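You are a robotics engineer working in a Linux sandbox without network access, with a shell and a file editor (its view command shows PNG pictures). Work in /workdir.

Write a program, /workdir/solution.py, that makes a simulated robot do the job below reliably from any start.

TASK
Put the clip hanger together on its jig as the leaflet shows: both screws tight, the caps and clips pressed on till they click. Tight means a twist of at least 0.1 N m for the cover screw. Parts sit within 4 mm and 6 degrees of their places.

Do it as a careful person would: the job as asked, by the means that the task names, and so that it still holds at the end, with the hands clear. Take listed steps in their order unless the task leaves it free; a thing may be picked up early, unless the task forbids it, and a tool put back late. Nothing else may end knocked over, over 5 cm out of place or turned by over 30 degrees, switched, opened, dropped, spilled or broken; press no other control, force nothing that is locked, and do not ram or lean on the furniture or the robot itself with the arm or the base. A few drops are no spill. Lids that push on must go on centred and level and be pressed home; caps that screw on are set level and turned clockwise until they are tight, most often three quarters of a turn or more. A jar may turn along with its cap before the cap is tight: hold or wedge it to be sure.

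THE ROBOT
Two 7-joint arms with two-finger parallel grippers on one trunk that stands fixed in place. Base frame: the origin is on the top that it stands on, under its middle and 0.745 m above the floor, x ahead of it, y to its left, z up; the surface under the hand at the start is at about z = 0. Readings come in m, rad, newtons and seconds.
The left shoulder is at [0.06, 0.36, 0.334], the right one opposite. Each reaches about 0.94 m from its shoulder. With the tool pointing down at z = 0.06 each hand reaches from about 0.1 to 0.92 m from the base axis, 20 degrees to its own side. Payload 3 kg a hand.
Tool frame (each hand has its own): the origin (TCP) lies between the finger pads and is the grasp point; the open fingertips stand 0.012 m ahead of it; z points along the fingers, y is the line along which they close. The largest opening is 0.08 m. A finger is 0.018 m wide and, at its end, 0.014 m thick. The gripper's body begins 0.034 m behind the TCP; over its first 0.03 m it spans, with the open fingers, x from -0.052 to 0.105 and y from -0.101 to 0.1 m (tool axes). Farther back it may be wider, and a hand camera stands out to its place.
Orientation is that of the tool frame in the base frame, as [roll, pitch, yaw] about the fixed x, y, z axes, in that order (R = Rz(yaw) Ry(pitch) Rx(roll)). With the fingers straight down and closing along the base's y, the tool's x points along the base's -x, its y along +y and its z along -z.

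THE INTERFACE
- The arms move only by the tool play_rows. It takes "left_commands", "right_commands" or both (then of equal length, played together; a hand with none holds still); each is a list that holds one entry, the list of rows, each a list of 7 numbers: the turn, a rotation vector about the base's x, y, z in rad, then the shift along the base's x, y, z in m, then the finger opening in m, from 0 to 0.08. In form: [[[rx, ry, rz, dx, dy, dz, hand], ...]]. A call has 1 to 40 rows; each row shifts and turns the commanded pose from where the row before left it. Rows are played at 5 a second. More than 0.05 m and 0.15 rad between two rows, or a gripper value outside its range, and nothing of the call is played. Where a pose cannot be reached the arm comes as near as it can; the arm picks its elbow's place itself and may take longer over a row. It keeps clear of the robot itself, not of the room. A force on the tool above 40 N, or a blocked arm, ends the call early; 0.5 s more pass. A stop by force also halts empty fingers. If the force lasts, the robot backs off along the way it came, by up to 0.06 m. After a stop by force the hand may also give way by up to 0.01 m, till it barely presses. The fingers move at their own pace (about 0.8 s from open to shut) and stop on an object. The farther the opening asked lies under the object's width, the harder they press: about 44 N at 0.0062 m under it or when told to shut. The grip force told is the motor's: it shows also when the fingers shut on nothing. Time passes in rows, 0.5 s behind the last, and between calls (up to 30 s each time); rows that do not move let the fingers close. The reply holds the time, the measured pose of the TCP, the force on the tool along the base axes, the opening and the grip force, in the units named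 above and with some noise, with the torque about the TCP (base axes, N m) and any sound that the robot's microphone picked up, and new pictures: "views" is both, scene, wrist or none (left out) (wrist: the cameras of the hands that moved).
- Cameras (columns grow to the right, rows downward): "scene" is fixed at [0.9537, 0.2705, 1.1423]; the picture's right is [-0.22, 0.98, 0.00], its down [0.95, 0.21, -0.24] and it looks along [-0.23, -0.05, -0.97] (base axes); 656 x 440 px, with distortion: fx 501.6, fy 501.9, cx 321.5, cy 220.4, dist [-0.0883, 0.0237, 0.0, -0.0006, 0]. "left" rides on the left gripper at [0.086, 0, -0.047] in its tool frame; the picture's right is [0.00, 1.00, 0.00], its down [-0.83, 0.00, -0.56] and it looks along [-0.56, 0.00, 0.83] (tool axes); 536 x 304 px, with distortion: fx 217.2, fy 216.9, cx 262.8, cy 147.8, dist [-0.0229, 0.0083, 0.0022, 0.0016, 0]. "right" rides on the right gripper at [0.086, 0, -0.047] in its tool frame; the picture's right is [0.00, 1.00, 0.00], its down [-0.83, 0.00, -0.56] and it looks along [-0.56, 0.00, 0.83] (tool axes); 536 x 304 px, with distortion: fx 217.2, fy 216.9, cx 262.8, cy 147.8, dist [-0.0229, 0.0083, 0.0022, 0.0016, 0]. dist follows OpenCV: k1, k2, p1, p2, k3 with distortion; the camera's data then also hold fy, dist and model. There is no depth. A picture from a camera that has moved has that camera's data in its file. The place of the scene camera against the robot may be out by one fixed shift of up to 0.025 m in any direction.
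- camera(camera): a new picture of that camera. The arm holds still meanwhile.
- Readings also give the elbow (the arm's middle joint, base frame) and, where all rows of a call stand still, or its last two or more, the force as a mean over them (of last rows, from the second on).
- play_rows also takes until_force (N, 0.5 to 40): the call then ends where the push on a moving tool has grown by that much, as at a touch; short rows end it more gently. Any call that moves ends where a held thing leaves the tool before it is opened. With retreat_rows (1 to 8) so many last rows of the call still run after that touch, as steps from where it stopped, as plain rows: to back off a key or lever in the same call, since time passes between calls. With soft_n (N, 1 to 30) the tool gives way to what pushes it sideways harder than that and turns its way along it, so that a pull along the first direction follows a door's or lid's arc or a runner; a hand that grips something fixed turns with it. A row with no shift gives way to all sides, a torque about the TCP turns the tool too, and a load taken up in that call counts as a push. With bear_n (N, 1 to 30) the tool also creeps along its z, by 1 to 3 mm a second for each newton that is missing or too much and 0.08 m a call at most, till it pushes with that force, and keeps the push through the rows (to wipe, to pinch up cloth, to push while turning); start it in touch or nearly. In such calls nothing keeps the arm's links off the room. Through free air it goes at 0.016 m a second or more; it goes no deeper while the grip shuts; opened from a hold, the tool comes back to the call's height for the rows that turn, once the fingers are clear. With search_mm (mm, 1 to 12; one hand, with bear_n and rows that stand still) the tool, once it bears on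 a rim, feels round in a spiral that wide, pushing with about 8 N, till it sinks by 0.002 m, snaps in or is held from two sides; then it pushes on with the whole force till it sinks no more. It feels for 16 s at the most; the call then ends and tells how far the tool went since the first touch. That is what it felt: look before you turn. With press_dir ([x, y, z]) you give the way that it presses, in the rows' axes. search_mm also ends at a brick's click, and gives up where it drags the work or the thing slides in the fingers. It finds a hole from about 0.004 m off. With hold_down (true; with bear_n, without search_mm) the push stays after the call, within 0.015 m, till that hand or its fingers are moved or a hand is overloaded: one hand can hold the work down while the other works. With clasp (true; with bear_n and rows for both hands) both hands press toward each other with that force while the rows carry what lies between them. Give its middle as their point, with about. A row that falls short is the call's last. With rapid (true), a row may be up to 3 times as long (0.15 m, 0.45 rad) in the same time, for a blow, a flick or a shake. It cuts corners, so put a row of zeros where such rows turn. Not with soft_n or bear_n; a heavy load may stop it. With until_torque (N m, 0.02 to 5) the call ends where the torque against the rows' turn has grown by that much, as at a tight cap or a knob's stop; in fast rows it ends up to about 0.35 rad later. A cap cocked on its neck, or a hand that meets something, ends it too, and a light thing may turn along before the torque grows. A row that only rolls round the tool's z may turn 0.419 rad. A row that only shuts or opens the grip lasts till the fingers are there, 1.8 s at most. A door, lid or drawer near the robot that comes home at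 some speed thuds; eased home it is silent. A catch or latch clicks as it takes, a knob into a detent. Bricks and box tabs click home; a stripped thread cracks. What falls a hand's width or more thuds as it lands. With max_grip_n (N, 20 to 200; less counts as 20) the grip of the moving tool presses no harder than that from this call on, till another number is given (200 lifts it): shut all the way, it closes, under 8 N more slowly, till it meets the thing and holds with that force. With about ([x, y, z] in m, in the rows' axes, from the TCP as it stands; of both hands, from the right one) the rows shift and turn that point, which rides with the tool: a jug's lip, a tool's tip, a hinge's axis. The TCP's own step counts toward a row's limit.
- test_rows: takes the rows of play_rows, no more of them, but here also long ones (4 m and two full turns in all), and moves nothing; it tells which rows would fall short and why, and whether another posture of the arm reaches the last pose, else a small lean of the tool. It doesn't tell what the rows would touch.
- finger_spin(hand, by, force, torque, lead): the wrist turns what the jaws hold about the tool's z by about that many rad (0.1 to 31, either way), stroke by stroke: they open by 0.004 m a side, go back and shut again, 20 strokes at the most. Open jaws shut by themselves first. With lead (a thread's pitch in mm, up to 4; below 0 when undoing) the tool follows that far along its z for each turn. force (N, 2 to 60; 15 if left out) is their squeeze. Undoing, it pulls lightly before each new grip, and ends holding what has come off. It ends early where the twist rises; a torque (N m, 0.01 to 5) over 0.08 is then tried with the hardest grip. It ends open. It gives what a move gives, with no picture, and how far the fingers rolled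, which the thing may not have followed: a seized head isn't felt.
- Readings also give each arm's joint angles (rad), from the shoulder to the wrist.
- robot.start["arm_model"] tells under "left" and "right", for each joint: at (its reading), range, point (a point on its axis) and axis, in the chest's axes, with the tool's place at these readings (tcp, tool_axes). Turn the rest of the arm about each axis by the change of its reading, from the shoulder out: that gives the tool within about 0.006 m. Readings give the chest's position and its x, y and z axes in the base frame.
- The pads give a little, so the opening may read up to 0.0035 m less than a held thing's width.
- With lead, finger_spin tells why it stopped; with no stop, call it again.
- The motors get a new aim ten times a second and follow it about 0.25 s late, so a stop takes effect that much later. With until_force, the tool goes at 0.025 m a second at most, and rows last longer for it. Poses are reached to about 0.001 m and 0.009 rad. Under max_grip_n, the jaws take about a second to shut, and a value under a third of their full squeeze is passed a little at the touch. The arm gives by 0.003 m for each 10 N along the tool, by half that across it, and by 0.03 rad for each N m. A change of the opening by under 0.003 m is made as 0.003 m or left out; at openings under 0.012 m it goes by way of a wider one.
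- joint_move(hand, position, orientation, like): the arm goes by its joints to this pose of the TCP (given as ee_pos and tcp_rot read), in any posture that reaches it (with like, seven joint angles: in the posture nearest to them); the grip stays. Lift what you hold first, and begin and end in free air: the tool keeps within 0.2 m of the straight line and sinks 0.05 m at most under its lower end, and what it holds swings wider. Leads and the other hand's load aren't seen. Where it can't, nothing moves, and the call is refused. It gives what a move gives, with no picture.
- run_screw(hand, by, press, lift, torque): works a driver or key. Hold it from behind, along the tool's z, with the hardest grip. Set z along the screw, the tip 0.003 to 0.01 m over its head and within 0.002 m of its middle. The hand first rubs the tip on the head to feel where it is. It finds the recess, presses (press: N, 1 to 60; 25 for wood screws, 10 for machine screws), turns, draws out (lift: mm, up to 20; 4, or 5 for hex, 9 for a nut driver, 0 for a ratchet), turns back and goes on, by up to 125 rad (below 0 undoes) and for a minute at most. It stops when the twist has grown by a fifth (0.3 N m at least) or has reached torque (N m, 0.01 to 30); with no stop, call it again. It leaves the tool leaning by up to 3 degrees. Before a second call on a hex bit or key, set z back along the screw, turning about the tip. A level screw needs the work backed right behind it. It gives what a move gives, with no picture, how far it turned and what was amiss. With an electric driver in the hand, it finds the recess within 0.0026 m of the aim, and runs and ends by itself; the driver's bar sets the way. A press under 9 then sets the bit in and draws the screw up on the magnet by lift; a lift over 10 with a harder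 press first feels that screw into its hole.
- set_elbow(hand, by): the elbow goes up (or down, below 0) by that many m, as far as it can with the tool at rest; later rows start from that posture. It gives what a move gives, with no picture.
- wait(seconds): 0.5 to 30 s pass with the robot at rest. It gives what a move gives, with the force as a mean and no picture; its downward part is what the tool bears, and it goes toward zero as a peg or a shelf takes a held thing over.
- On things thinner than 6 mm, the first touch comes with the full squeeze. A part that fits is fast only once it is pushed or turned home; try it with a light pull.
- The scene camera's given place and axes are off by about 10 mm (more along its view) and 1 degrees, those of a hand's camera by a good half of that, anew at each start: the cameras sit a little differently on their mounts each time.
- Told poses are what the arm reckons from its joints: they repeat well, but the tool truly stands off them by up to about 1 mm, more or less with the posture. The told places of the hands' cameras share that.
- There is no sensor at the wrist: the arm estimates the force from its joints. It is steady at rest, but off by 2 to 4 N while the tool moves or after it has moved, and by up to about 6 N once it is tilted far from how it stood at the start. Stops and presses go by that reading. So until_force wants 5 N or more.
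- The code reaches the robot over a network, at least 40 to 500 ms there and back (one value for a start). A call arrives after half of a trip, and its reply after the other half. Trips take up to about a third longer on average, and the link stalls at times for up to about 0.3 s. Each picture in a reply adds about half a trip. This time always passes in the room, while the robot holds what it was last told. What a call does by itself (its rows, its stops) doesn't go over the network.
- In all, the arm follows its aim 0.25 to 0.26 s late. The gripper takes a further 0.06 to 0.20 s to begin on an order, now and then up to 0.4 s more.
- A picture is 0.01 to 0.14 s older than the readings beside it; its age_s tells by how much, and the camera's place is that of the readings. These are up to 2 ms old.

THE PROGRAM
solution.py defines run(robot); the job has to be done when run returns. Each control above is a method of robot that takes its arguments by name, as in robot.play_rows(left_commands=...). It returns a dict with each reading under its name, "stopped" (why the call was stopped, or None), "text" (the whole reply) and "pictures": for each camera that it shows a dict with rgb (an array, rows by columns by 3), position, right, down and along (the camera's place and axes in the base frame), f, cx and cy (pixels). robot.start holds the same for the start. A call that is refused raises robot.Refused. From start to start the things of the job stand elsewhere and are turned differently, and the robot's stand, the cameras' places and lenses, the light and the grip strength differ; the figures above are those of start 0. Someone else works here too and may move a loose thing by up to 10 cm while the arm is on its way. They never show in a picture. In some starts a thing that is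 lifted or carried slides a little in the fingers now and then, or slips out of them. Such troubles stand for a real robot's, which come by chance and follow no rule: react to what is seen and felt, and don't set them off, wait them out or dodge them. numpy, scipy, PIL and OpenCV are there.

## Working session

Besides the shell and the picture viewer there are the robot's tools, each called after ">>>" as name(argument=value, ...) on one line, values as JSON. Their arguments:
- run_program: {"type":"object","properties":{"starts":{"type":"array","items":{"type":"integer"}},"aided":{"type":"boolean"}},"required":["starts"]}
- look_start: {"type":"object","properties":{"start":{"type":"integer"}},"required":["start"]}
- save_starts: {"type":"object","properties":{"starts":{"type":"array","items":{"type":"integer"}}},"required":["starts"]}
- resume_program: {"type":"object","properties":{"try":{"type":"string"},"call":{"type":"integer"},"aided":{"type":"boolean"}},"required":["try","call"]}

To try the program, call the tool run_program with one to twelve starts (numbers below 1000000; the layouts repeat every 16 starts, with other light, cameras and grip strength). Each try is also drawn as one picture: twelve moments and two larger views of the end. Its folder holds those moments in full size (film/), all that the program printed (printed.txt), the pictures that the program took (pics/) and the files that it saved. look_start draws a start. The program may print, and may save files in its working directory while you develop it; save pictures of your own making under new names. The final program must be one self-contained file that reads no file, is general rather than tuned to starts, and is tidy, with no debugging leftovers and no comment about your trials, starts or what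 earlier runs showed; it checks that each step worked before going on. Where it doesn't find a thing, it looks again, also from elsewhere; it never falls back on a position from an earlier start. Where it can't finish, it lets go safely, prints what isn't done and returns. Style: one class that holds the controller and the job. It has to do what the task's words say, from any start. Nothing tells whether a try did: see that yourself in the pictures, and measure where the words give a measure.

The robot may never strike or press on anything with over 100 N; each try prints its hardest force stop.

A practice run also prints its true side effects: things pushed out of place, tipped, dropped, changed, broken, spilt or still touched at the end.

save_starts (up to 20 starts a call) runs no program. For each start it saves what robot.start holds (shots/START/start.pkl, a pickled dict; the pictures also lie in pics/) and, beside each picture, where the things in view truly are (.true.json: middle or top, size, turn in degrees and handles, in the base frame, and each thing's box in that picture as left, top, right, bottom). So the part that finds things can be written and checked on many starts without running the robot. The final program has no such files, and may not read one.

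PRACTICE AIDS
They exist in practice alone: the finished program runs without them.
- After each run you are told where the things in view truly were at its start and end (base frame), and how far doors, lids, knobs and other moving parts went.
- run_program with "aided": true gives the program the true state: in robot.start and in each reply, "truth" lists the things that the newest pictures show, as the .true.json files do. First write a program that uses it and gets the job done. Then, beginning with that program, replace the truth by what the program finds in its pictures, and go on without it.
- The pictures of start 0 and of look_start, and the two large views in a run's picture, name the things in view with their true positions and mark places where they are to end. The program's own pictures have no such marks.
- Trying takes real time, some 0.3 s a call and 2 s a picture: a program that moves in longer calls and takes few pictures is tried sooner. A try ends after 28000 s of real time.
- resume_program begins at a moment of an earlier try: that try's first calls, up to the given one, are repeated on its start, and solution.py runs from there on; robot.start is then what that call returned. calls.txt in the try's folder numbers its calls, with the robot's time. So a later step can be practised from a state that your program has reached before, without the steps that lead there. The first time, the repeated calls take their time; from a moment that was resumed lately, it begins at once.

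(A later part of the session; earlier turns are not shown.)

```bash
cd /workdir && cat src/a_geometry.py src/b_models.py src/c_camera.py
```

```text
"""Puts the clip hanger together on its jig.

Lengths are in mm, angles in degrees and poses are 4 x 4 matrices in the base frame. The jig's frame has its
origin on the table under the middle of the yoke's nest, x along the yoke and y toward the hook.
"""
from types import SimpleNamespace

import cv2
import numpy as np
from scipy import ndimage
from scipy.optimize import least_squares
from scipy.spatial import cKDTree
from scipy.spatial.transform import Rotation

inv = np.linalg.inv
norm = np.linalg.norm


# ---------------------------------------------------------------- geometry

def shift(x=0.0, y=0.0, z=0.0):
    matrix = np.eye(4)
    matrix[:3, 3] = x, y, z
    return matrix


def spin(x=0.0, y=0.0, z=0.0):
    """The turn by a rotation vector."""
    matrix = np.eye(4)
    matrix[:3, :3] = cv2.Rodrigues(np.radians([x, y, z], dtype=float))[0]
    return matrix


def frame(x=0.0, y=0.0, z=0.0, yaw=0.0):
    return shift(x, y, z) @ spin(z=yaw)


def turn_of(pose):
    return Rotation.from_matrix(pose[:3, :3]).as_rotvec(degrees=True)


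def yaw_of(pose):
    return np.degrees(np.arctan2(pose[1, 0] - pose[0, 1], pose[0, 0] + pose[1, 1]))


def tilt_of(pose):
    return np.degrees(np.arccos(np.clip(pose[2, 2], -1, 1)))


def level(pose):
    return frame(*pose[:3, 3], yaw_of(pose))


def wrap(angle):
    return (angle + 180) % 360 - 180


def apply(pose, points):
    return np.asarray(points, float) @ pose[:3, :3].T + pose[:3, 3]


def unit(vectors):
    return vectors / np.maximum(norm(vectors, axis=-1, keepdims=True), 1e-9)


def nudge(pose, step):
    """The pose shifted by step[:3] and turned about its origin by step[3:], both along the base's axes."""
    moved = spin(*step[3:6]) @ pose
    moved[:3, 3] = pose[:3, 3] + step[:3]
    return moved


def gap(start, end):
    """The step by which nudge takes start to end."""
    return np.r_[end[:3, 3] - start[:3, 3], turn_of(end @ inv(start))]


def drift(points, pose, other):
    """How far sideways the points of a thing lie apart in two of its poses, at the most."""
    return norm((apply(pose, points) - apply(other, points))[:, :2], axis=1).max()


def best_of(trials):
    """Of tuples that begin with a score, the one with the highest."""
    return max(trials, key=lambda trial: trial[0])


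def box(x, y, length, width):
    return [(x + sx * length / 2, y + sy * width / 2) for sx, sy in ((-1, -1), (1, -1), (1, 1), (-1, 1))]


def arc(x, y, radius, angles):
    return [(x + radius * np.cos(a), y + radius * np.sin(a)) for a in np.radians(angles)]


def disc(x, y, diameter):
    return arc(x, y, diameter / 2, np.arange(0, 360, 20))


def mirrored(outline):
    return [(-x, y) for x, y in outline[::-1]]


def strip(a, b, width):
    """The outline of a straight piece from a to b."""
    a, b = np.array(a, float), np.array(b, float)
    side = unit(b - a)[::-1] * [width / 2, -width / 2]
    return [a + side, b + side, b - side, a - side]


def rim(outline, z, step=4.0, trim=3.0):
    """Edge samples (point, outward normal, tangent) along a counter-clockwise outline, clear of its corners."""
    corners = np.array(outline, float)
    samples = []
    for a, b in zip(corners, np.roll(corners, -1, axis=0)):
        length, along = norm(b - a), unit(b - a)
        count = max(1, round((length - 2 * trim) / step))
        for s in length / 2 + (np.arange(count) - (count - 1) / 2) * (length - 2 * trim) / count:
            samples.append([*(a + s * along), z, along[1], -along[0], 0, *along, 0])
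    return np.array(samples)


def bore(x, y, diameter, z, count=14):
    """Edge samples round a hole; their normals point into it."""
    return np.array([[x + c * diameter / 2, y + s * diameter / 2, z, -c, -s, 0, -s, c, 0]
                     for c, s in arc(0, 0, 1, np.arange(count) * 360 / count)])


def carried(pose, edges):
    """Edge samples as they lie in the frame in which their thing has this pose."""
    return np.c_[apply(pose, edges[:, :3]), edges[:, 3:6] @ pose[:3, :3].T, edges[:, 6:] @ pose[:3, :3].T]


# ---------------------------------------------------------------- the robot and the work

HANDS = ("left", "right")
DOWN = np.diag([-1.0, 1.0, -1.0, 1.0])
LENS = np.array([-86.0, 0.0, 47.0])
SIGHT = np.array([0.5624, 0.0, -0.8269])
TIP = 12.0
WIDE = 80.0
STIFFNESS = 2.4
JOINT_MARGINS = [0.15] * 6 + [0.03]
PARKS = {"left": frame(430, 620, 320), "right": frame(430, -480, 320)}
CORNER = np.array([-200.0, -900.0])
BODY = np.array([(x, y, z) for x in (-30, -10, 10, 30) for y in range(-102, 103, 12) for z in (34, 95)]
                + [(x, y, z) for x in (43, 55) for y in (-15, 0, 15) for z in (43, 83)]
                + [(x, y, z) for x in (-112, -101, -90, -78) for y in (-17, -6, 6, 17) for z in (50, 85)]
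                + [(x, 0, 70) for x in (-66, -54, -42)]
                + [(x, y, z) for x, y in disc(0, 0, 110) for z in (100, 160)], float)
BALL = np.array([(0, 0, -1)] + [(x, y, z) for radius, z in ((1.41, -0.71), (2, 0)) for x, y in disc(0, 0, radius)[::2]])


def model(solids, edges=None, grips=(), colours=(), face=(), levels=(0, 0), turn=360, rods=()):
    """A thing's shape in its own frame.

    solids: convex prisms (outline, bottom, top); edges: what the cameras measure; grips: how it can be held;
    face: the outlines that have its colours from above, between the two levels; turn: its symmetry;
    rods: its round brass pieces (one end, the other end, radius).
    """
    skin = [(*point, z) for outline, low, high in solids for z in (low, high)
            for a, b in zip(outline, np.roll(outline, -1, axis=0))
            for point in np.linspace(a, b, int(norm(b - a) / 10) + 1, endpoint=False)]
    low, high = np.min(skin, axis=0), np.max(skin, axis=0)
    prisms = [np.array([(x, y, z) for x, y in outline for z in (low, high)], float) for outline, low, high in solids]
    return SimpleNamespace(prisms=prisms, edges=edges, grips=grips, colours=colours, face=face, levels=levels, turn=turn,
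                           rods=rods, skin=np.array(skin), middle=(low + high) / 2, size=norm(high - low))


def grip(x, y, z, yaws, width, slack, cost=0.0):
    """Grips at one place, with the fingertips down at z or up to slack higher; those at no cost suit assembly."""
    return [SimpleNamespace(pose=frame(x, y, z, yaw), width=width, slack=slack, cost=cost, play=2,
                            leans=(0, -10, 10, -20, 20, -30, 30)) for yaw in yaws]


def screw_model():
    """A lying screw is moved in any grip; to stand it up, the leaning fingers take its head by their tips."""
    grips = grip(3, 0, 0.5, [0, 180], 11, 2, 1) + grip(1, 0, 0.5, [30, -30, 150, -150], 14, 2, 2)
    grips += grip(0, 0, 0.5, [90, -90], 17, 2, 2) + grip(0, 0, 0.5, [60, -60, 120, -120], 17, 2, 2.5)
    for each in grips:
        each.pose, each.play = inv(LYING) @ each.pose, 8
    upright, = grip(0, 0, 13, [0], 11, 0)
    upright.pose, upright.leans = upright.pose @ spin(y=-29) @ shift(-4, 0, -2.3), (0,)
    return model([(disc(0, 0, 4.4), 0, 2), (disc(0, 0, 5.6), 2, 11), (disc(0, 0, 11), 11, 15)], None, grips + [upright],
                 turn=1)


def arm_model(side):
    def sided(outline):
        return outline if side > 0 else mirrored(outline)

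    root = sided([(9, -18), (55, -20), (60, 16), (9, 18)])
    limb = sided([(55, -20), (165, -75), (182, -72), (184, -54), (60, 16)])
    outline = sided([(9, -18), (55, -20), (165, -75), (182, -72), (184, -54), (60, 16), (9, 18)])
    outward = 90 + 90 * side
    return model([(root, 0, 14), (limb, 0, 14), (disc(side * STUD[0], STUD[1], 6), 14, 33)],
                 np.vstack([rim(outline, 14, trim=5), bore(side * 24, 0, 11.5, 14, 20), bore(side * 46, 0, 5.7, 14)]),
                 grip(side * 35, -1, 4, [outward], 36, 3) + grip(side * 35, -1, 4, [outward + 180], 36, 3, 2)
                 + [each for x, y, width, cost in ((85, -17, 33, 1), (115, -32, 31, 1), (150, -51, 29, 2))
                    for each in grip(side * x, y, 3, [-side * 28, 180 - side * 28], width, 6.5, cost)]
                 + grip(side * STUD[0], STUD[1], 16, ROUND, 6, 2, 5), ["wood", "brass"], [root, limb], (1, 13))


def hook_model():
    block = box(0, 0, 16.1, 32.4)
    path = [(0, 19), (0, 44), (4, 51.9)] + arc(0, 77.8, 23.8, np.linspace(-50, 205, 14))
    wire = [strip(a, b, 3.6) for a, b in zip(path, path[1:])]
    return model([(block, 0, 14)] + [(piece, 5.8, 9.4) for piece in wire],
                 np.vstack([rim(block, 14, 2.5, 2.5), bore(0, 0, 6.3, 14)]),
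                 grip(0, 16, 3, [-90], 16, 4) + grip(0, 5, 3, [-90, 90], 16, 7, 1) + grip(0, 32, 2, [-90, 90], 3.6, 3, 4),
                 ["brass", "wire"], [block] + wire, (6, 7), rods=[((*a, 7.6), (*b, 7.6), 1.8) for a, b in zip(path, path[1:])])


def bar_model():
    """A grip suits the bar's assembly if it leaves a ridge in sight of the hand's camera."""
    grips = grip(0, -28, 2, [0, 180], 14, 3)
    for x, yaw, cost in ((-25, 0, 0.5), (25, 180, 0.5), (-50, 0, 0.9), (50, 180, 0.9)):
        grips += grip(x, -28, 2, [yaw], 14, 3, cost) + grip(x, -28, 2, [yaw + 180], 14, 3, cost + 0.5)
    half = [(137, -35), (177, -7), (177, 10), (160, 10), (130, -21)]
    pieces = [box(0, -28, 270, 14), half, mirrored(half)]
    return model([(piece, 0, 12) for piece in pieces] + [(box(x, -28, 4, 13), 12, 15) for x in RIDGES],
                 np.vstack([rim(half + mirrored(half), 12, 6, 5)]),
                 grips, ["brown"], pieces, (1, 11),
                 rods=[((x, -34, 13.2), (x, -22, 13.2), 2.1) for x in RIDGES])


LYING = shift(z=4.3) @ spin(y=74) @ shift(z=-7.5)
ROUND = range(0, 360, 30)
STUD = 166.0, -59.8
RIDGES = -100, -70, 70, 100
PLATE_TOP = 12.0
PLATE = box(0, -11, 390, 200)
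BLOCKS = ([(box(x, y, 24, 6), PLATE_TOP, 16.4) for x in (-35, 35) for y in (-22, 22)]
          + [(box(x, 0, 6, 24), PLATE_TOP, 16.4) for x in (-60, 60)]
          + [(box(x, -55, 40, 40), PLATE_TOP, 16.2) for x in (-160, 160)] + [(box(0, 78, 64, 8), PLATE_TOP, 21.8)])
GUIDES = [(side * x, y) for side in (-1, 1) for x, y in ((5.5, 38), (131, -21), (115, -57))]
BOLTS = [(side * 183, y) for side in (-1, 1) for y in (77, 30)]
FITTINGS = (BLOCKS + [(disc(x, y, 7), PLATE_TOP, 31) for x, y in GUIDES]
            + [(disc(x, y, 14), PLATE_TOP, 14) for x, y in BOLTS])
BOARD_BLOCKS = [(box(-35, 103.5, 60, 8), 8, 18), (box(-35, -83, 20, 84), 8, 17),
                (box(40, 47, 38, 10), 8, 18), (box(40, 117, 38, 10), 8, 18)]
FLAT = box(0, 0, 110, 34)
MODELS = {
    "jig": model([(PLATE, 0, PLATE_TOP)] + FITTINGS, np.vstack([rim(outline, z, trim=2.0) for outline, _, z in BLOCKS]),
                 (), ["wood"], [outline for outline, _, _ in BLOCKS], (14, 16)),
    "blocks": model(FITTINGS),
    "plate": model([(PLATE, 0, PLATE_TOP)], None, (), ["green"], [PLATE], (8, PLATE_TOP), 180),
    "board": model([(box(0, 0, 140, 295), 0, 8)] + BOARD_BLOCKS, 
                   np.vstack([rim(outline, z) for outline, _, z in BOARD_BLOCKS[:2]]), (), ["wood", "brass"],
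                   [box(0, 0, 140, 295)], (2, 8), 180),
    "leaflet": model([(box(0, y, 430, 9), 0, min(272, 20 + 1.73 * y)) for y in range(-4, 165, 8)]
                     + [(box(0, 180, 430, 40), 0, 10)]),
    "screwdriver": model([(disc(0, 0, 95), 0, 40), (disc(0, 0, 60), 0, 108)], None, (), ["red"],
                         [disc(0, 0, 34)], (75, 95), 1),
    "base": model([(disc(0, 0, 190), 0, 700)]),
    "yoke": model([(FLAT, 0, 4), (disc(0, 0, 5.5), 4, 15.5)] + [(disc(x, 0, 10), 4, 18) for x in (-24, 24)]
                  + [(disc(x, 0, 4.5), 4, 23) for x in (-46, 46)],
                  np.vstack([rim(FLAT, 4, trim=4)] + [bore(x, 0, 5.1, 18) for x in (-24, 24)]),
                  grip(0, 0, 0.5, [0, 180], 34, 1.2)
                  + [each for x in (-24, 24) for each in grip(x, 0, 6, [-30, 0, 30, 150, 180, 210], 10, 4, 1)],
                  ["brass"], [FLAT], (1, 4), 180),
    "hook": hook_model(),
    "right arm": arm_model(1),
    "left arm": arm_model(-1),
    "cover": model([(FLAT, 0, 5)],
                   np.vstack([rim(FLAT, 5, trim=4)] + [bore(side * x, 0, diameter, 5) for side in (-1, 1)
                                                       for x, diameter in ((24, 6.6), (46, 5.8))]),
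                   grip(0, 0, 0.5, [0, 180], 34, 1.5)
                   + [each for x in (-20, 20, -40, 40) for each in grip(x, 0, 0.5, [0, 180], 34, 2.5, 1 + abs(x) / 20)],
                   ["brass"], [FLAT], (1, 4), 180),
    "screw": screw_model(),
    "bar": bar_model(),
    "cap": model([(disc(0, 0, 16), 0, 13), (disc(0, 0, 12.8), 13, 15.5)],
                 bore(0, 0, 12.8, 15, 24) * [1, 1, 1, -1, -1, 1, 1, 1, 1], grip(0, 0, 5, ROUND, 16, 3),
                 ["brass"], [disc(0, 0, 16)], (3, 11), 1),
    "clip": model([(box(0, -10, 24, 61.5), 0, 14)], rim(box(0, -10, 24, 61.5), 14, 3, 2.5),
                  grip(0, -10, 5, [0, 180], 61.5, 3) + grip(0, -10, 4, [90, -90], 24, 4, 1), (),
                  [box(0, -10, 24, 61.5)], (0, 14))}

PANELS = ([(-94, 35), (30, 15), (44, 64), (-80, 84)], box(126.5, 49, 115, 58),
          [(-197, 216), (-114, 202), (-105, 235), (-187, 248)], [(-196, 32), (-115, 18), (-106, 49), (-188, 64)],
          box(-100, 120, 200, 46), [(5, 120), (87, 106), (96, 139), (14, 152)], box(0, 204, 200, 41),
          [(106, 120), (187, 106), (197, 139), (115, 152)], [(106, 207), (188, 193), (197, 226), (115, 239)])
PARTS = ["cover", "yoke", "right arm", "left arm", "bar", "hook", "cap", "cap", "clip", "clip", "screw", "screw"]
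STEPS = [("yoke", ("yoke", 0, 5)), ("hook", ("hook", 0, 12)), ("right arm", ("right arm", 1, 19)),
         ("left arm", ("left arm", -1, 19)), ("cover", ("cover", 0, 5)), ("right screw", ("screw", 1, 4.5)),
         ("left screw", ("screw", -1, 4.5)), ("tightening of the screws", None), ("bar", ("bar", 0, 19)),
         ("right cap", ("cap", 1, 5)), ("left cap", ("cap", -1, 5)), ("right clip", ("clip", 1, 10)),
         ("left clip", ("clip", -1, 10))]
SURE = {"clip": 0.66, "screw": 0.5, "hook": 0.4, "cap": 0.5}
NEAR = {"bar": 220, "left arm": 160, "right arm": 160, "screw": 100, "cap": 110, "clip": 120}
ACROSS = {"clip": 0, "bar": 90}
SLIDES = [(x, z, pitch) for x in (-5, 0, 5) for z in (0, -4, -8) for pitch in (-9, 0, 9)]
LEVEL = 5, 5, 0.01, 0.01, 0.01, 5
FREE = 5, 5, 5, 8, 8, 5
HELD = 2, 1, 1.5, 0.5, 3, 1


# ---------------------------------------------------------------- pictures

def project(view, points):
    """Pixels of points in the base frame; points behind the camera land far outside the picture."""
    local = (points - view.pose[:3, 3]) @ view.pose[:3, :3]
    depth = np.maximum(local[..., 2], 1.0)
    flat = local[..., :2] / depth[..., None]
    inner = flat / np.maximum(norm(flat, axis=-1, keepdims=True) / 1.5, 1)
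    x, y = inner[..., 0], inner[..., 1]
    k1, k2, p1, p2, k3 = view.lens
    r = x * x + y * y
    scale = r * (k1 + r * (k2 + r * k3))
    bend = x * scale + 2 * p1 * x * y + p2 * (r + 2 * x * x), y * scale + p1 * (r + 2 * y * y) + 2 * p2 * x * y
    pixels = (flat + np.stack(bend, -1)) * view.matrix.diagonal()[:2] + view.matrix[:2, 2]
    return np.where(local[..., 2:] > 1.0, pixels, -1e4)


def shadow(view, prism):
    """The outline in the picture of that part of a convex body which lies in front of the camera."""
    depth = (prism - view.pose[:3, 3]) @ view.pose[:3, 2] - 5
    front, back = np.flatnonzero(depth > 0), np.flatnonzero(depth <= 0)
    cuts = [prism[a] + (prism[b] - prism[a]) * depth[a] / (depth[a] - depth[b]) for a in front for b in back]
    if not len(front):
        return np.full((1, 1, 2), -999, np.int32)
    return cv2.convexHull(project(view, np.vstack([prism[front]] + cuts)).round().astype(np.int32))


def ground(view, pixels, z):
    """Where the rays through pixels meet the level plane at height z."""
    flat = cv2.undistortPoints(np.asarray(pixels, float).reshape(-1, 1, 2), view.matrix, view.lens)[:, 0]
    rays = np.c_[flat, np.ones(len(flat))] @ view.pose[:3, :3].T
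    return view.pose[:3, 3] + rays * ((z - view.pose[2, 3]) / np.minimum(rays[:, 2:], -1e-3))


def sample(image, pixels, smooth=cv2.INTER_LINEAR):
    """The image's values at an array of pixels of any shape; zero outside the image."""
    pixels = np.asarray(pixels, np.float32)
    values = cv2.remap(image, pixels.reshape(-1, pixels.shape[-2], 2), None, smooth)
    return values.reshape(pixels.shape[:-1] + image.shape[2:])


def ramp(values, low, high):
    return np.clip((values - low) / (high - low), 0, 1)
```

```bash
cd /workdir && cat src/d_vision.py
```

```text
RED = np.float32([1, 0, 0])
YELLOW = np.float32([0.7, 0.7, -1.4])
TINTS = {"bar": np.float32([2, -2, 0])}


def colours(rgb, cast):
    """Maps from 0 to 1 of the work's colours in a picture with this colour cast."""
    rgb = cv2.GaussianBlur(rgb, (0, 0), 0.7) + 4
    warm = np.log(rgb[..., 0] / rgb[..., 1]) - cast[0]
    yellow = np.log(rgb[..., 1] / rgb[..., 2]) - cast[1]
    light = rgb.mean(2)
    warm = np.maximum(warm, 0.19 * ramp(rgb[..., 0], 240, 255) * ramp(yellow, 0.15, 0.3) - (rgb[..., 0] < 240))
    brass = ramp(yellow - 2 * warm + ramp(rgb[..., 1], 220, 245), 0.12, 0.26) * ramp(warm, -0.1, -0.04)
    brass *= ramp(yellow, 0.2, 0.35) * ramp(light, 25, 40)
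    brown = ramp(1.2 * warm - yellow, -0.06, 0.03)
    wood = np.float32(ramp(warm, 0.04, 0.11) * ramp(yellow, 0.14, 0.26) * ramp(light, 25, 45) * (1 - brown))
    maps = {"green": ramp(-warm, 0.08, 0.16) * ramp(yellow, 0.03, 0.1) * ramp(light, 15, 25),
            "wood": wood * (1 - brass),
            "brass": brass,
            "wire": cv2.morphologyEx(wood, cv2.MORPH_TOPHAT, np.ones((7, 7))),
            "brown": brown * ramp(warm, 0.1, 0.22) * ramp(-warm, -0.8, -0.65),
            "red": ramp(warm - yellow, 0.3, 0.45) * ramp(light, 15, 25),
            "print": ramp(-warm, 0.0, 0.06) * ramp(yellow, 0.04, 0.1),
            "grey": ramp(-np.hypot(warm, yellow), -0.16, -0.08)}
    return {name: np.float32(image) for name, image in maps.items()}


def cast_of(rgb):
    """The colour cast of a picture, from its greyest pixels."""
    rgb = cv2.blur(rgb, (3, 3)).reshape(-1, 3) + 4
    chroma = -np.diff(np.log(rgb[(rgb.mean(1) > 55) & (rgb.mean(1) < 200)]))
    cast = np.zeros(2)
    for reach in (0.22, 0.12, 0.06):
        cast = np.median(chroma[norm(chroma - cast, axis=1) < reach], axis=0)
    return cast


def masked(view, things, margin):
    """The view without the pixels that show these things, or lie within about margin mm of them."""
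    clear = view.clear.copy()
    for thing in things:
        distance = norm(apply(thing.pose, thing.model.middle) - view.pose[:3, 3])
        grown = min(int(2 * margin * view.matrix[0, 0] / distance), 60)
        for prism in thing.model.prisms:
            hull = shadow(view, apply(thing.pose, prism))
            cv2.fillConvexPoly(clear, hull, 0)
            cv2.polylines(clear, [hull], True, 0, grown + 1)
    return SimpleNamespace(**{**vars(view), "clear": clear})


def plane(centre, reach, cell, z):
    """A square grid of points on the level plane at height z; x grows with the column and y with the row."""
    steps = np.arange(-reach, reach + cell, cell)
    return np.stack(np.broadcast_arrays(centre[0] + steps[None], centre[1] + steps[:, None], z), -1)


def match(flat, template, grid, yaws):
    """Slides and turns a template over a map on a grid; returns the best score and its pose."""
    middle = (len(template) - 1) / 2
    trials = []
    for yaw in yaws:
        turned = cv2.warpAffine(template, cv2.getRotationMatrix2D((middle, middle), -yaw, 1), template.shape)
        _, score, _, (column, row) = cv2.minMaxLoc(cv2.filter2D(flat, -1, turned, borderType=cv2.BORDER_CONSTANT))
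        trials.append((score, frame(*grid[row, column, :2], 0, yaw)))
    return best_of(trials)


def stencil(outlines, cell, band=6.0, slack=2.0):
    """A template that is positive inside the outlines and negative in a band around them; a perfect fit gives 1."""
    fine = cell / 3
    half = 3 * int((max(norm(outline, axis=1).max() for outline in outlines) + slack + band) / cell + 2) + 1
    inside = np.zeros((2 * half + 1,) * 2, np.uint8)
    for outline in outlines:
        cv2.fillPoly(inside, [np.round((np.array(outline) / fine + half) * 16).astype(np.int32)], 1, shift=4)
    away = ndimage.distance_transform_edt(1 - inside) * fine
    around = (away > slack) & (away <= slack + band)
    weights = np.float32(0.5 * inside / inside.sum() - 0.5 * around / around.sum())
    return 9 * cv2.resize(weights, None, fx=1 / 3, fy=1 / 3, interpolation=cv2.INTER_AREA)


def evidence(view, kind):
    return np.minimum(sum(view.maps[colour] for colour in MODELS[kind].colours), 1)


def mosaic(views, images, grid):
    """The images laid out on the grid; where they overlap, the one that looks straight down counts most."""
    total, weights = 0, 1e-9
    for view, image in zip(views, images):
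        pixels = project(view, grid)
        steepness = (view.pose[2, 3] / norm(grid - view.pose[:3, 3], axis=2)) ** 8
        weight = np.float32(steepness * (sample(view.clear, pixels) > 0.99))
        total, weights = total + weight * sample(image, pixels), weights + weight
    return np.float32(total / weights)


def gradient(image):
    return np.dstack([cv2.Scharr(np.float32(image), -1, *axis) / 32 for axis in ((1, 0), (0, 1))])


def slopes(rgb, clear):
    """The direction in which a picture gets darker, fading out where it is nearly even."""
    field = -gradient(cv2.GaussianBlur(np.log(rgb[..., 2] + rgb[..., 0] + 20), (0, 0), 0.9))
    return np.float32(field / np.hypot(norm(field, axis=2), 0.04)[..., None] * clear[..., None])


def spot_colour(views, kind, centre, reach, floor, cell, yaws=None):
    """The likeliest pose of a part that lies at the height floor, by its colour, after its score."""
    part = MODELS[kind]
    images = [2 * evidence(view, kind) - 1 for view in views]
    grid = plane(centre, reach + part.size / 2, cell, floor)
    flat = np.minimum(*(mosaic(views, images, grid + (0, 0, z)) for z in part.levels))
    template = stencil([np.array(outline) - part.middle[:2] for outline in part.face], cell)
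    if yaws is None:
        yaws = np.linspace(0, part.turn, int(part.turn * part.size / cell / 200) + 1, endpoint=False)
    score, pose = match(flat, template, grid, yaws)
    return score, pose @ shift(*-part.middle[:2], floor)


def spot_clip(view, centre, reach, floor):
    """The likeliest pose of a clip, by how much darker it gets all round its grey top, after its score."""
    part, cell = MODELS["clip"], 1.25
    grid = plane(centre, reach + part.size / 2, cell, floor + part.levels[1])
    pixels = project(view, grid)
    grey = cv2.dilate(sample(view.maps["grey"], pixels), np.ones((3, 3)))
    seen = cv2.erode(np.float32(sample(view.clear, pixels) > 0.99), np.ones((5, 5)))
    field = slopes(np.abs(sample(view.rgb, pixels)), seen * grey)
    outflow = gradient(field[..., 0])[..., 0] + gradient(field[..., 1])[..., 1]
    outline = np.array(part.face[0]) - part.middle[:2]
    inside = np.maximum(stencil([outline], cell), 0)
    template = inside / inside.max() * cell / cv2.arcLength(np.float32(outline), True)
    score, pose = match(outflow, template, grid, range(0, 180, 5))
    return score, pose @ shift(*-part.middle[:2], floor)


def spot_screw(view, centre, reach, floor):
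    """The likeliest place of a screw, as a small grey speck on a bright ground, after its score."""
    grid = plane(centre, reach + 20, 1.0, floor + 6)
    pixels = project(view, grid)
    seen = np.float32(sample(view.clear, pixels) > 0.99)
    rgb, grey = sample(view.rgb, pixels), cv2.dilate(sample(view.maps["grey"], pixels), np.ones((5, 5)))
    bright = max(np.percentile(view.rgb[..., 2], 75), 50)
    field = gradient(cv2.GaussianBlur(rgb[..., 2] / bright, (0, 0), 1.0))
    x, y = np.moveaxis(field, 2, 0) * cv2.erode(seen, np.ones((7, 7))) * grey
    a, b, c = (cv2.GaussianBlur(product, (0, 0), 4.0) for product in (x * x, x * y, y * y))
    strength = np.sqrt(np.maximum((a + c) / 2 - np.hypot((a - c) / 2, b), 0))
    lit = cv2.blur((rgb.max(2) > 0.45 * bright) * seen, (41, 41)) / np.maximum(cv2.blur(seen, (41, 41)), 0.1)
    _, score, _, (column, row) = cv2.minMaxLoc(strength * ramp(lit, 0.45, 0.6))
    return 10 * score, shift(*grid[row, column, :2], floor) @ LYING


def silhouette(view, part, pose):
    """Edge samples, in the part's frame, along its outline as the camera sees it."""
    eye = apply(inv(pose), view.pose[:3, 3])
    hulls, samples = [], []
    for prism in part.prisms:
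        pixels = np.float32(project(view, apply(pose, prism)))
        ring = cv2.convexHull(pixels, returnPoints=False).ravel()
        hulls.append(pixels[ring])
        for a, b in zip(ring, np.roll(ring, -1)):
            tangent = unit(prism[b] - prism[a])
            normal = unit(np.cross(tangent, prism[a] - eye))
            normal *= np.sign(normal @ (prism[a] - prism.mean(0)))
            count = min(round(norm(pixels[b] - pixels[a]) / 4 + 0.2), 40)
            samples += [[*(prism[a] + (k + 0.5) / count * (prism[b] - prism[a])), *normal, *tangent] for k in range(count)]
    samples = np.array(samples).reshape(-1, 9)
    beside = project(view, apply(pose, samples[:, :3] + 0.8 * samples[:, 3:6]))
    return samples[[all(cv2.pointPolygonTest(hull, tuple(pixel), False) < 0 for hull in hulls) for pixel in beside]]


def flanks(view, part, pose):
    """Edge samples, in the part's frame, along both sides of its rods as the camera sees them."""
    eye = apply(inv(pose), view.pose[:3, 3])
    samples = []
    for a, b, radius in part.rods:
        along = unit(np.subtract(b, a))
        for point in np.linspace(a, b, max(int(norm(np.subtract(b, a)) / 4), 2) + 2)[1:-1]:
            normal = unit(np.cross(along, point - eye))
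            samples += [[*(point + side * radius * normal), *(side * normal), *along] for side in (-1, 1)]
    return np.array(samples)


def layers_of(view, kind, pose):
    """What fit needs to find a part in a view."""
    part = MODELS[kind]
    layers = [(view, view.rgb @ TINTS.get(kind, RED), part.edges)]
    return layers + [(view, view.rgb @ YELLOW, flanks(view, part, pose))] if part.rods else layers


def traced(view, edges, pose):
    """The pixels of edge samples, with the directions along the edge and outward across it."""
    pixels, ahead, outside = (project(view, apply(pose, edges[:, :3] + step))
                              for step in (0, 0.2 * edges[:, 6:], 0.2 * edges[:, 3:6]))
    along = unit(ahead - pixels)
    across = along[:, ::-1] * [1, -1]
    return pixels, along, across * np.sign(((outside - pixels) * across).sum(1))[:, None]


def search(views, part, poses, reach, step):
    """Tries the poses at level shifts up to reach; returns how well the best one's edges show, and that pose."""
    offsets = plane((0, 0), reach, step, 0).reshape(-1, 3)
    fields = [slopes(view.rgb, view.clear) for view in views]
    trials = []
    for pose in poses:
        scores = 0
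        for view, field in zip(views, fields):
            edges = silhouette(view, part, pose) if part.edges is None else part.edges
            if len(edges):
                pixels = project(view, apply(pose, edges[:, :3]) + offsets[:, None])
                scores = scores + (sample(field, pixels) * traced(view, edges, pose)[2]).sum(2).mean(1) / len(views)
        trials.append((np.max(scores), shift(*offsets[np.argmax(scores)]) @ pose))
    return best_of(trials)


def find_edges(view, image, edges, pose, reach):
    """Seeks each edge sample, bright inside and dark outside, within reach pixels along its normal.

    Returns the pixels found, the normals in the picture, the contrast and whether the sample is in sight.
    """
    pixels, along, across = traced(view, edges, pose)
    steps = np.arange(-reach - 0.75, reach + 0.76, 0.25)
    line = pixels[:, None] + steps[:, None] * across[:, None]
    profile = sum(sample(image, line + side * along[:, None], cv2.INTER_CUBIC) for side in (-0.7, 0, 0.7)) / 3
    fall = profile[:, :-4] - profile[:, 4:]
    peaks = np.where((fall[:, 1:-1] >= fall[:, :-2]) & (fall[:, 1:-1] >= fall[:, 2:]), fall[:, 1:-1], 0)
    index = (peaks * (1 - 0.4 * (steps[3:-3] / reach) ** 2)).argmax(1)
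    rows = np.arange(len(edges))
    before, top, after = (fall[rows, index + k] for k in range(3))
    offset = steps[3:-3][index] + np.clip(0.125 * (before - after) / np.minimum(before - 2 * top + after, -1e-6),
                                          -0.25, 0.25)
    seen = sample(view.clear, line).min(1) > 0.99
    return pixels + offset[:, None] * across, across, peaks[rows, index] * seen, seen


def misfit(view, edges, pose, found):
    """How many pixels each edge that was found lies from where the pose puts it."""
    pixels, across, contrast, _ = found
    return ((project(view, apply(pose, edges[:, :3])) - pixels) * across).sum(1)[contrast > 4]


def fit(layers, pose, spread, reaches):
    """Refines a pose by edges; layers holds triples of a view, an image of it and the edge samples to seek there.

    spread tells how far each of the pose's six numbers may be off, along the thing's own axes.
    Returns the pose and the share of the edges in sight that agree with it.
    """
    spread = np.array(spread, float)
    x = np.zeros(6)
    for reach in reaches:
        found = [find_edges(view, image, edges, pose @ nudge(np.eye(4), x), reach) for view, image, edges in layers]

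        def residuals(x):
            trial = pose @ nudge(np.eye(4), x)
            return np.concatenate([misfit(view, edges, trial, each) for (view, _, edges), each in zip(layers, found)]
                                  + [x / spread])

        x = least_squares(residuals, x, loss="cauchy", f_scale=0.25 * max(reach, 2), x_scale=spread, max_nfev=10).x
    errors = np.abs(residuals(x)[:-6])
    return pose @ nudge(np.eye(4), x), ramp(-errors, -1.3, -0.3).sum() / max(sum(seen.sum() for *_, seen in found), 8)


def calibrate(views, guesses, rough):
    """Fits the camera's error on its mount and the jig's place to pictures of the jig's blocks."""
    edges = MODELS["jig"].edges
    spread = np.array([6, 6, 10, 1, 1, 1, 20, 20, 5.0])
    found = []
    for view, guess in zip(views, guesses):
        own, _ = fit([(view, view.rgb @ RED, edges)], guess, (30, 30, 10, 3, 3, 5), (5, 3, 2, 1.5))
        found.append(find_edges(view, view.rgb @ RED, edges, own, 1.5))

    def jig_at(x):
        return rough @ frame(x[6], x[7], 0, x[8])

    def residuals(x):
        for view in views:
            view.pose = view.told @ nudge(np.eye(4), x[:6])
        return np.concatenate([misfit(view, edges, jig_at(x), each) for view, each in zip(views, found)]
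                              + [0.5 * x / spread])

    x = np.zeros(9)
    for loss in ("linear", "soft_l1"):
        x = least_squares(residuals, x, loss=loss, f_scale=0.3, x_scale=spread).x
    return nudge(np.eye(4), x[:6]), jig_at(x), np.median(np.abs(residuals(x)))


def find_leaflet(views, jig):
    """Finds the leaflet on its stand, somewhere behind the jig, by the green panels on its paper."""
    spots = np.array([(u, v) for u in range(-203, 204, 14) for v in range(4, 270, 12)], float)
    inside = np.any([[cv2.pointPolygonTest(np.float32(panel), tuple(spot), False) > 0 for spot in spots]
                     for panel in PANELS], axis=0)
    weights = np.where(inside, 1 / inside.sum(), -1 / (~inside).sum())
    face = np.c_[spots[:, 0], spots[:, 1] * 0.5, 6 + spots[:, 1] * 0.866]
    maps = [cv2.GaussianBlur(view.maps["print"] * view.clear, (0, 0), 1.5) for view in views]
    best = jig @ shift(0, 270)
    for reach, step, turn in ((360, 12, 6), (18, 4, 1.5), (6, 2, 0.5)):
        steps = np.arange(-reach, reach + 1, step)
        offsets = np.array([(x, y, 0) for x in steps for y in steps if abs(y) < 200], float)
        trials = []
        for yaw in turn * np.arange(-6, 7):
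            points = apply(best, offsets[:, None] + apply(spin(z=yaw), face))
            scores = sum(sample(image, project(view, points)) @ weights for view, image in zip(views, maps))
            trials.append((scores.max(), best @ frame(*offsets[scores.argmax()], yaw)))
        score, best = best_of(trials)
    return score, best


def spot(views, kind, centre, reach, floor):
    """The likeliest pose of a part within reach of the centre, after its score."""
    if MODELS[kind].colours:
        cell = np.clip(reach / 200, 1.0, 3.0) if MODELS[kind].size < 200 else 2.0 + (reach > 200)
        return spot_colour(views, kind, centre, reach, floor, cell)
    finder = spot_clip if kind == "clip" else spot_screw
    return best_of([finder(view, *((centre, reach) if reach < 330 else (view.pose[:2, 3], 330)), floor)
                    for view in views])


def refine(views, kind, pose, spread):
    """A part's exact pose from a rough one, and the share of its edges that agree with it."""
    part = MODELS[kind]
    share = 0
    if part.colours:
        images = [100 * cv2.GaussianBlur(evidence(view, kind), (0, 0), 0.8) for view in views]
        for reaches in ((9, 6), (4, 2)):
            pose, share = fit([(view, image, silhouette(view, part, pose)) for view, image in zip(views, images)],
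                              pose, spread, reaches)
    if part.edges is not None:
        pose, share = fit([layer for view in views for layer in layers_of(view, kind, pose)], pose, spread, (4, 2.5, 1.5))
    return pose, share


def refine_screw(views, middle, floor):
    """The pose of a screw that lies near the middle, after how well its outline shows."""
    part = MODELS["screw"]
    score, pose = search(views, part, [frame(*middle[:2], floor, yaw) @ LYING for yaw in range(0, 360, 15)], 5, 0.7)
    for reaches in ((3, 2), (2, 1.5)):
        layers = [(view, view.rgb @ RED, carried(LYING, silhouette(view, part, pose))) for view in views]
        pose = fit(layers, pose @ inv(LYING), LEVEL, reaches)[0] @ LYING
    return score, pose


def patch(view, pose, points):
    """The picture's brightness at points in a thing's frame, and whether nearly all of them are in sight."""
    pixels = project(view, apply(pose, points))
    return sample(view.rgb, pixels, cv2.INTER_CUBIC).mean(-1).clip(0) + 5, sample(view.clear, pixels).mean() > 0.9


def darkness(views, pose):
    """How dark a brass plate is where the cover has its outer holes and the yoke has pins, from 0 to 1."""
    trials = [(-np.inf, 0)]
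    for view in views:
        patches = [patch(view, pose, plane((x, 0), 7, 0.5, 4)) for x in (-46, 46)]
        if all(seen for _, seen in patches):
            trials.append((-norm(view.pose[:3, 3] - pose[:3, 3]),
                           1 - np.mean([np.percentile(light, 3) / np.median(light) for light, _ in patches])))
    return best_of(trials)[1]


def jaw_sign(view, pose):
    """Above zero if a clip has its jaw where its pose puts it, below zero if at the other end.

    The jaw's half is the shorter one, and from the side it shows a dark band over a bright line.
    """
    eye = apply(inv(pose), view.pose[:3, 3])
    rises = []
    for low in (-37, -5):
        light, seen = patch(view, pose, np.array([[(np.sign(eye[0]) * 12, low + y, z) for y in range(23)]
                                                  for z in np.arange(12, 0, -0.5)]))
        profile = np.log(np.median(light, axis=1))
        rises.append((profile - np.minimum.accumulate(profile)).max() if seen else np.nan)
    offsets = np.linspace(-3, 3, 61)
    light, seen = patch(view, pose, np.array([[(x, y - 10, 14) for x in range(-8, 9)] for y in offsets]))
    groove = offsets[ndimage.gaussian_filter1d(light.mean(1), 4).argmin()] * seen
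    aside = abs(eye[0]) > 12 + eye[2] / 5
    return aside * np.nan_to_num(rises[0] - rises[1]) - 0.5 * groove * (abs(groove) < 2.5)
```

```bash
cd /workdir && cat src/e_robot.py src/f_plan.py
```

```text
class Assembler:
    """The controller and the job.

    A hand's pose is that of its upright frame: the origin is the grasp point, z points back along the fingers,
    y is the closing line and the camera is on the side of -x.
    """

    def __init__(self, robot):
        self.robot = robot
        self.reply = robot.start
        self.arms = robot.start["arm_model"]
        self.chest = 1000 * np.array(robot.start["chest position"])
        self.aim = {hand: self.hand(hand) for hand in HANDS}
        self.opening = dict.fromkeys(HANDS, WIDE)
        self.mount = {camera: np.eye(4) for camera in HANDS + ("scene",)}
        self.cast = {camera: cast_of(picture["rgb"].astype(np.float32))
                     for camera, picture in robot.start["pictures"].items()}
        self.held = dict.fromkeys(HANDS)
        self.things = [self.thing("base", shift(*self.shoulder(hand)[:2])) for hand in HANDS]
        self.ceiling = 275.0
        self.jig = None
        self.clicked = False

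    # ------------------------------------------------------------ readings

    def call(self, control, **arguments):
        self.reply = getattr(self.robot, control)(**arguments)
        self.clicked |= any(sound in str(self.reply.get("heard")) for sound in ("snap", "click"))
        return self.reply

    def hand(self, hand):
        pose = shift(*1000 * np.array(self.reply[hand + "_ee_pos"]))
        pose[:3, :3] = Rotation.from_euler("xyz", self.reply[hand + "_tcp_rot"]).as_matrix()
        return pose @ DOWN

    def width(self, hand):
        return 1000 * self.reply[hand + "_gripper_width"]

    def force(self, hand):
        return np.array(self.reply[hand + "_contact_force"])

    def view(self, camera, picture):
        told = shift(*1000 * np.array(picture["position"]))
        told[:3, :3] = Rotation.from_matrix(np.c_[picture["right"], picture["down"], picture["along"]]).as_matrix()
        view = SimpleNamespace(
            camera=camera, rgb=picture["rgb"].astype(np.float32), told=told, pose=told @ self.mount[camera],
            matrix=np.array([[picture["f"], 0, picture["cx"]], [0, picture.get("fy", picture["f"]), picture["cy"]],
                             [0, 0, 1]]),
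            lens=np.array(picture.get("dist", np.zeros(5)), float), cast=self.cast[camera],
            clear=np.pad(np.ones(np.array(picture["rgb"].shape[:2]) - 4, np.float32), 2))
        view.maps = colours(view.rgb, view.cast)
        if camera in HANDS:
            view.hand, view.width = self.hand(camera), self.width(camera)
            self.mask_fingers(view, 0.5 if self.mount[camera][:3, 3].any() else 7.0)
        return view

    @staticmethod
    def mask_fingers(view, margin):
        half = view.width / 2
        for side in (-1, 1):
            for levels in (((-TIP, 0, 14.5, 9), (9, 0, 15.5, 9.5)), ((9, 6, 15.5, 9.5), (34, 14, 30, 11))):
                corners = [(sx * (depth + margin), side * (half + y), z - margin)
                           for z, inner, outer, depth in levels for y in (inner - margin, outer + margin)
                           for sx in (-1, 1)]
                cv2.fillConvexPoly(view.clear, shadow(view, apply(view.hand, corners)), 0)

    def snap(self, hand):
        """A picture from the hand's camera, with the arm at rest."""
        self.play(hand, [self.aim[hand]] * 2, views="wrist")
        return self.view(hand, self.reply["pictures"][hand])

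    # ------------------------------------------------------------ the arms

    def shoulder(self, hand):
        return self.chest + 1000 * np.array(self.arms[hand]["point"][0])

    def distance(self, hand, pose):
        return norm(pose[:2, 3] - self.shoulder(hand)[:2])

    def nearest(self, pose):
        return min(HANDS, key=lambda hand: self.distance(hand, pose))

    def bearing(self, hand, pose):
        """The direction from the shoulder to the pose."""
        x, y, _ = pose[:3, 3] - self.shoulder(hand)
        return np.degrees(np.arctan2(y, x))

    def twist(self, hand, pose):
        """The hand's yaw, counted the way round that its wrist can go."""
        middle = self.bearing(hand, pose) + (-45 if hand == "left" else 45)
        return middle + wrap(yaw_of(pose) - middle)

    def links(self, hand, angles):
        """The hand's pose and the joints' points and axes at these joint angles."""
        arm = self.arms[hand]
        pose, points, axes = shift(*self.chest), [], []
        for point, axis, angle in zip(1000 * np.array(arm["point"]), unit(np.array(arm["axis"])), angles - arm["at"]):
            points.append(apply(pose, point))
            axes.append(pose[:3, :3] @ axis)
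            joint = spin(*np.degrees(angle) * axis)
            joint[:3, 3] = point - joint[:3, :3] @ point
            pose = pose @ joint
        tool = shift(*1000 * np.array(arm["tcp"]))
        tool[:3, :3] = np.array(arm["tool_axes"]).T
        return pose @ tool @ DOWN, np.array(points), np.array(axes)

    def posture(self, hand, pose):
        """The joints' points with the elbow up and the hand at the pose, or None if that is hard on the arm."""
        sign = self.arms[hand]["axis"][0][2]
        bearing = self.bearing(hand, pose)
        angles = np.array([np.radians(sign * bearing), 0.7, 0, 1.8, 0, 0.8,
                           np.radians(sign * (bearing - self.twist(hand, pose)))])
        free = [0, 1, 3, 4, 5, 6]
        for _ in range(16):
            now, points, axes = self.links(hand, angles)
            turn = cv2.Rodrigues(pose[:3, :3] @ now[:3, :3].T)[0].ravel()
            error = np.r_[(pose[:3, 3] - now[:3, 3]) / 300, turn]
            if norm(error) < 0.002:
                low, high = np.array(self.arms[hand]["range"]).T
                easy = angles[3] > 0.62 and abs(angles[4]) < 1.3
                return points if easy and np.all(np.minimum(angles - low, high - angles) > JOINT_MARGINS) else None
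            jacobian = np.c_[np.cross(axes, now[:3, 3] - points) / 300, axes].T[:, free]
            step = jacobian.T @ np.linalg.solve(jacobian @ jacobian.T + 1e-4 * np.eye(6), error)
            angles[free] += step * min(1, 0.5 / np.abs(step).max())
        return None

    def line(self, hand, start, end, stride=25.0):
        """Poses from start to end, a row apart, turning the way round that the wrist can go."""
        ends = np.array([np.r_[pose[:3, 3], turn_of(pose @ spin(z=-yaw_of(pose)))[:2], self.twist(hand, pose)]
                         for pose in (start, end)])
        span = ends[1] - ends[0]
        count = int(max(norm(span[:3]) / stride, (norm(span[3:5]) + abs(span[5])) / 8)) + 1
        return [shift(x, y, z) @ spin(a, b) @ spin(z=yaw)
                for x, y, z, a, b, yaw in np.linspace(*ends, count + 1)[1:]]

    def play(self, hand, poses, opening=None, **options):
        """Runs the hand through the poses; returns why it was stopped, or None."""
        if opening is not None:
            self.opening[hand] = float(np.clip(opening, 0, WIDE))
        for first in range(0, len(poses), 40):
            track = [self.aim[hand]] + poses[first:first + 40]
            steps = [gap(a, b) for a, b in zip(track, track[1:])]
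            rows = [[*map(float, np.radians(step[3:])), *map(float, step[:3] / 1000), self.opening[hand] / 1000]
                    for step in steps]
            reply = self.call("play_rows", **{hand + "_commands": [rows]}, **options)
            short = any(key.startswith(hand + " hand out of reach") for key in reply)
            astray = np.abs(gap(track[-1], self.hand(hand))).max() > 1.8
            self.aim[hand] = self.hand(hand) if reply["stopped"] or astray else track[-1]
            if reply["stopped"] or short:
                return reply["stopped"] or "out of reach"
        return None

    def move(self, hand, pose, stride=25.0, **options):
        return self.play(hand, self.line(hand, self.aim[hand], pose, stride), **options)

    def raise_elbow(self, hand):
        if abs(self.reply[hand + "_joint angles"][2]) > 0.3:
            self.call("set_elbow", hand=hand, by=0.3)

    def unwind(self, hand):
        """Rolls the hand back from wherever the wrist has spun it."""
        roll = np.degrees(self.reply[hand + "_joint angles"][6]) * self.arms[hand]["axis"][0][2]
        angles = np.linspace(0, roll, int(abs(roll) / 8) + 2)[1:]
        self.play(hand, [self.aim[hand] @ spin(z=angle) for angle in angles])

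    # ------------------------------------------------------------ keeping clear

    @staticmethod
    def thing(kind, pose):
        return SimpleNamespace(kind=kind, pose=pose, model=MODELS[kind], fitted=False, misses=[])

    @staticmethod
    def heights(things):
        """A map of how high the things stand, one mm to a cell."""
        prisms = [apply(thing.pose, prism) for thing in things for prism in thing.model.prisms]
        heights = np.zeros((2000, 1400), np.float32)
        for prism in sorted(prisms, key=lambda prism: prism[:, 2].max()):
            hull = cv2.convexHull(np.int32(16 * (prism[:, :2] - CORNER)))
            cv2.fillConvexPoly(heights, hull, prism[:, 2].max(), shift=4)
        return heights

    def lying(self, without=None):
        """The known things that are in no hand."""
        apart = [held.thing for held in self.held.values() if held] + [without]
        return [thing for thing in self.things if not any(thing is other for other in apart)]

    def relief(self, without=None):
        """The height of all that lies about: as it is, and widened by 2, 7 and 12 mm."""
        heights = np.maximum(self.heights(self.lying(without)), self.ceiling)
        return {margin: cv2.dilate(heights, np.ones((2 * margin + 1,) * 2)) for margin in (0, 2, 7, 12)}

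    @staticmethod
    def height_at(heights, points):
        column, row = np.clip(np.round(points[..., :2] - CORNER).astype(int), 0, (1399, 1999)).T
        return heights[row, column].T

    def depth(self, heights, points, floor=0.0):
        """How far the deepest of the points lies in the relief; below zero, how far it is above it."""
        return (np.maximum(self.height_at(heights, points), floor) - points[:, 2]).max()

    @staticmethod
    def fingers(opening):
        return np.array([(x, side * (opening / 2 + y), z) for side in (-1, 1) for x in np.linspace(-9, 9, 5)
                         for y, z in ((0, -TIP), (5, -TIP), (10, -TIP), (14, -TIP), (16, 9), (22, 17), (28, 25))])

    def bulk(self, hand, pose):
        """Points on the gripper's body and the arm, or None if the pose is out of easy reach."""
        joints = self.posture(hand, pose)
        if joints is None:
            return None
        balls = [(apply(pose, (0, 0, 207)), 55), (joints[4], 75)]
        balls += [(centre, 70) for a, b in ((1, 3), (3, 4)) for centre in np.linspace(joints[a], joints[b], 7)]
        points = np.vstack([centre + radius * BALL for centre, radius in balls])
        return np.vstack([apply(pose, BODY), points[norm(points[:, :2] - joints[0, :2], axis=1) > 120]])

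    def is_clear(self, hand, pose, relief, margin=4.0):
        bulk = self.bulk(hand, pose)
        return bulk is not None and self.depth(relief[7], bulk) < -margin

    def way(self, hand, stops, relief):
        """The poses of the lowest clear way through the stops, and its cost."""
        poses = stops[:1] + [pose for a, b in zip(stops, stops[1:]) for pose in self.line(hand, a, b)]
        held = self.held[hand]
        low = self.fingers(self.opening[hand])
        if held:
            low = np.vstack([low, apply(held.pose, held.thing.model.skin)])
        floor = 0 if len(poses) < 5 else 20 if held else 45
        heights, cost = [], len(poses)
        for pose in poses:
            bulk = self.bulk(hand, pose)
            if bulk is None:
                bulk, cost = apply(pose, BODY), cost + 50
            lift = max(self.depth(relief[12], apply(pose, low), floor) + 8, self.depth(relief[12], bulk) + 8, 0)
            heights.append(pose[2, 3] + lift)
            cost += lift / (20 if held else 100)
        raised = [shift(z=min(height, 400) - pose[2, 3]) @ pose
                  for pose, height in zip(poses, ndimage.maximum_filter1d(heights, 3))]
        corners = stops[:1] + raised + stops[-1:]
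        return cost, [pose for a, b in zip(corners, corners[1:]) for pose in self.line(hand, a, b, 40)]

    def travel(self, hand, goal, opening=None):
        """Takes the hand to the goal, over or round everything known; returns why it was stopped, or None.

        The elbow sinks as the hand turns, so it is raised again after each part of the turn.
        """
        if opening is not None:
            self.opening[hand] = opening
        self.raise_elbow(hand)
        start, relief = self.aim[hand], self.relief()
        cost, poses = self.way(hand, [start, goal], relief)
        direct = self.line(hand, start, goal)
        if cost > 2 * len(direct) + 15:
            for radius in (120, 240):
                for x, y in arc(0, 0, radius, range(0, 360, 60)):
                    other = self.way(hand, [start, shift(x, y) @ direct[len(direct) // 2], goal], relief)
                    cost, poses = min((cost, poses), other, key=lambda way: way[0])
        turned = np.cumsum([norm(gap(a, b)[3:]) for a, b in zip([start] + poses, poses)])
        legs = turned // (turned[-1] / (turned[-1] // 65 + 1) + 0.01)
        for leg in np.unique(legs):
            stopped = self.play(hand, [pose for pose, own in zip(poses, legs) if own == leg])
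            if stopped:
                return stopped
            self.raise_elbow(hand)
        return None

    def viewpoint(self, hand, point, distance, yaw, pitch=20.0):
        """A clear pose from which the hand's camera looks at the point, as near to the wish as can be."""
        relief = self.relief()
        changes = sorted((abs(turn) / 45 + abs(tip) / 12 + farther / 30, turn, tip, farther)
                         for turn in range(-180, 180, 30) for tip in range(-50, 21, 10) for farther in range(0, 241, 30))
        for _, turn, tip, farther in changes:
            pose = shift(*point) @ spin(z=yaw + turn) @ spin(y=pitch + tip) @ shift(*-LENS - SIGHT * (distance + farther))
            if self.depth(relief[12], apply(pose, self.fingers(self.opening[hand])), 15) < -8:
                if self.is_clear(hand, pose, relief, 10):
                    return pose
        return None
```

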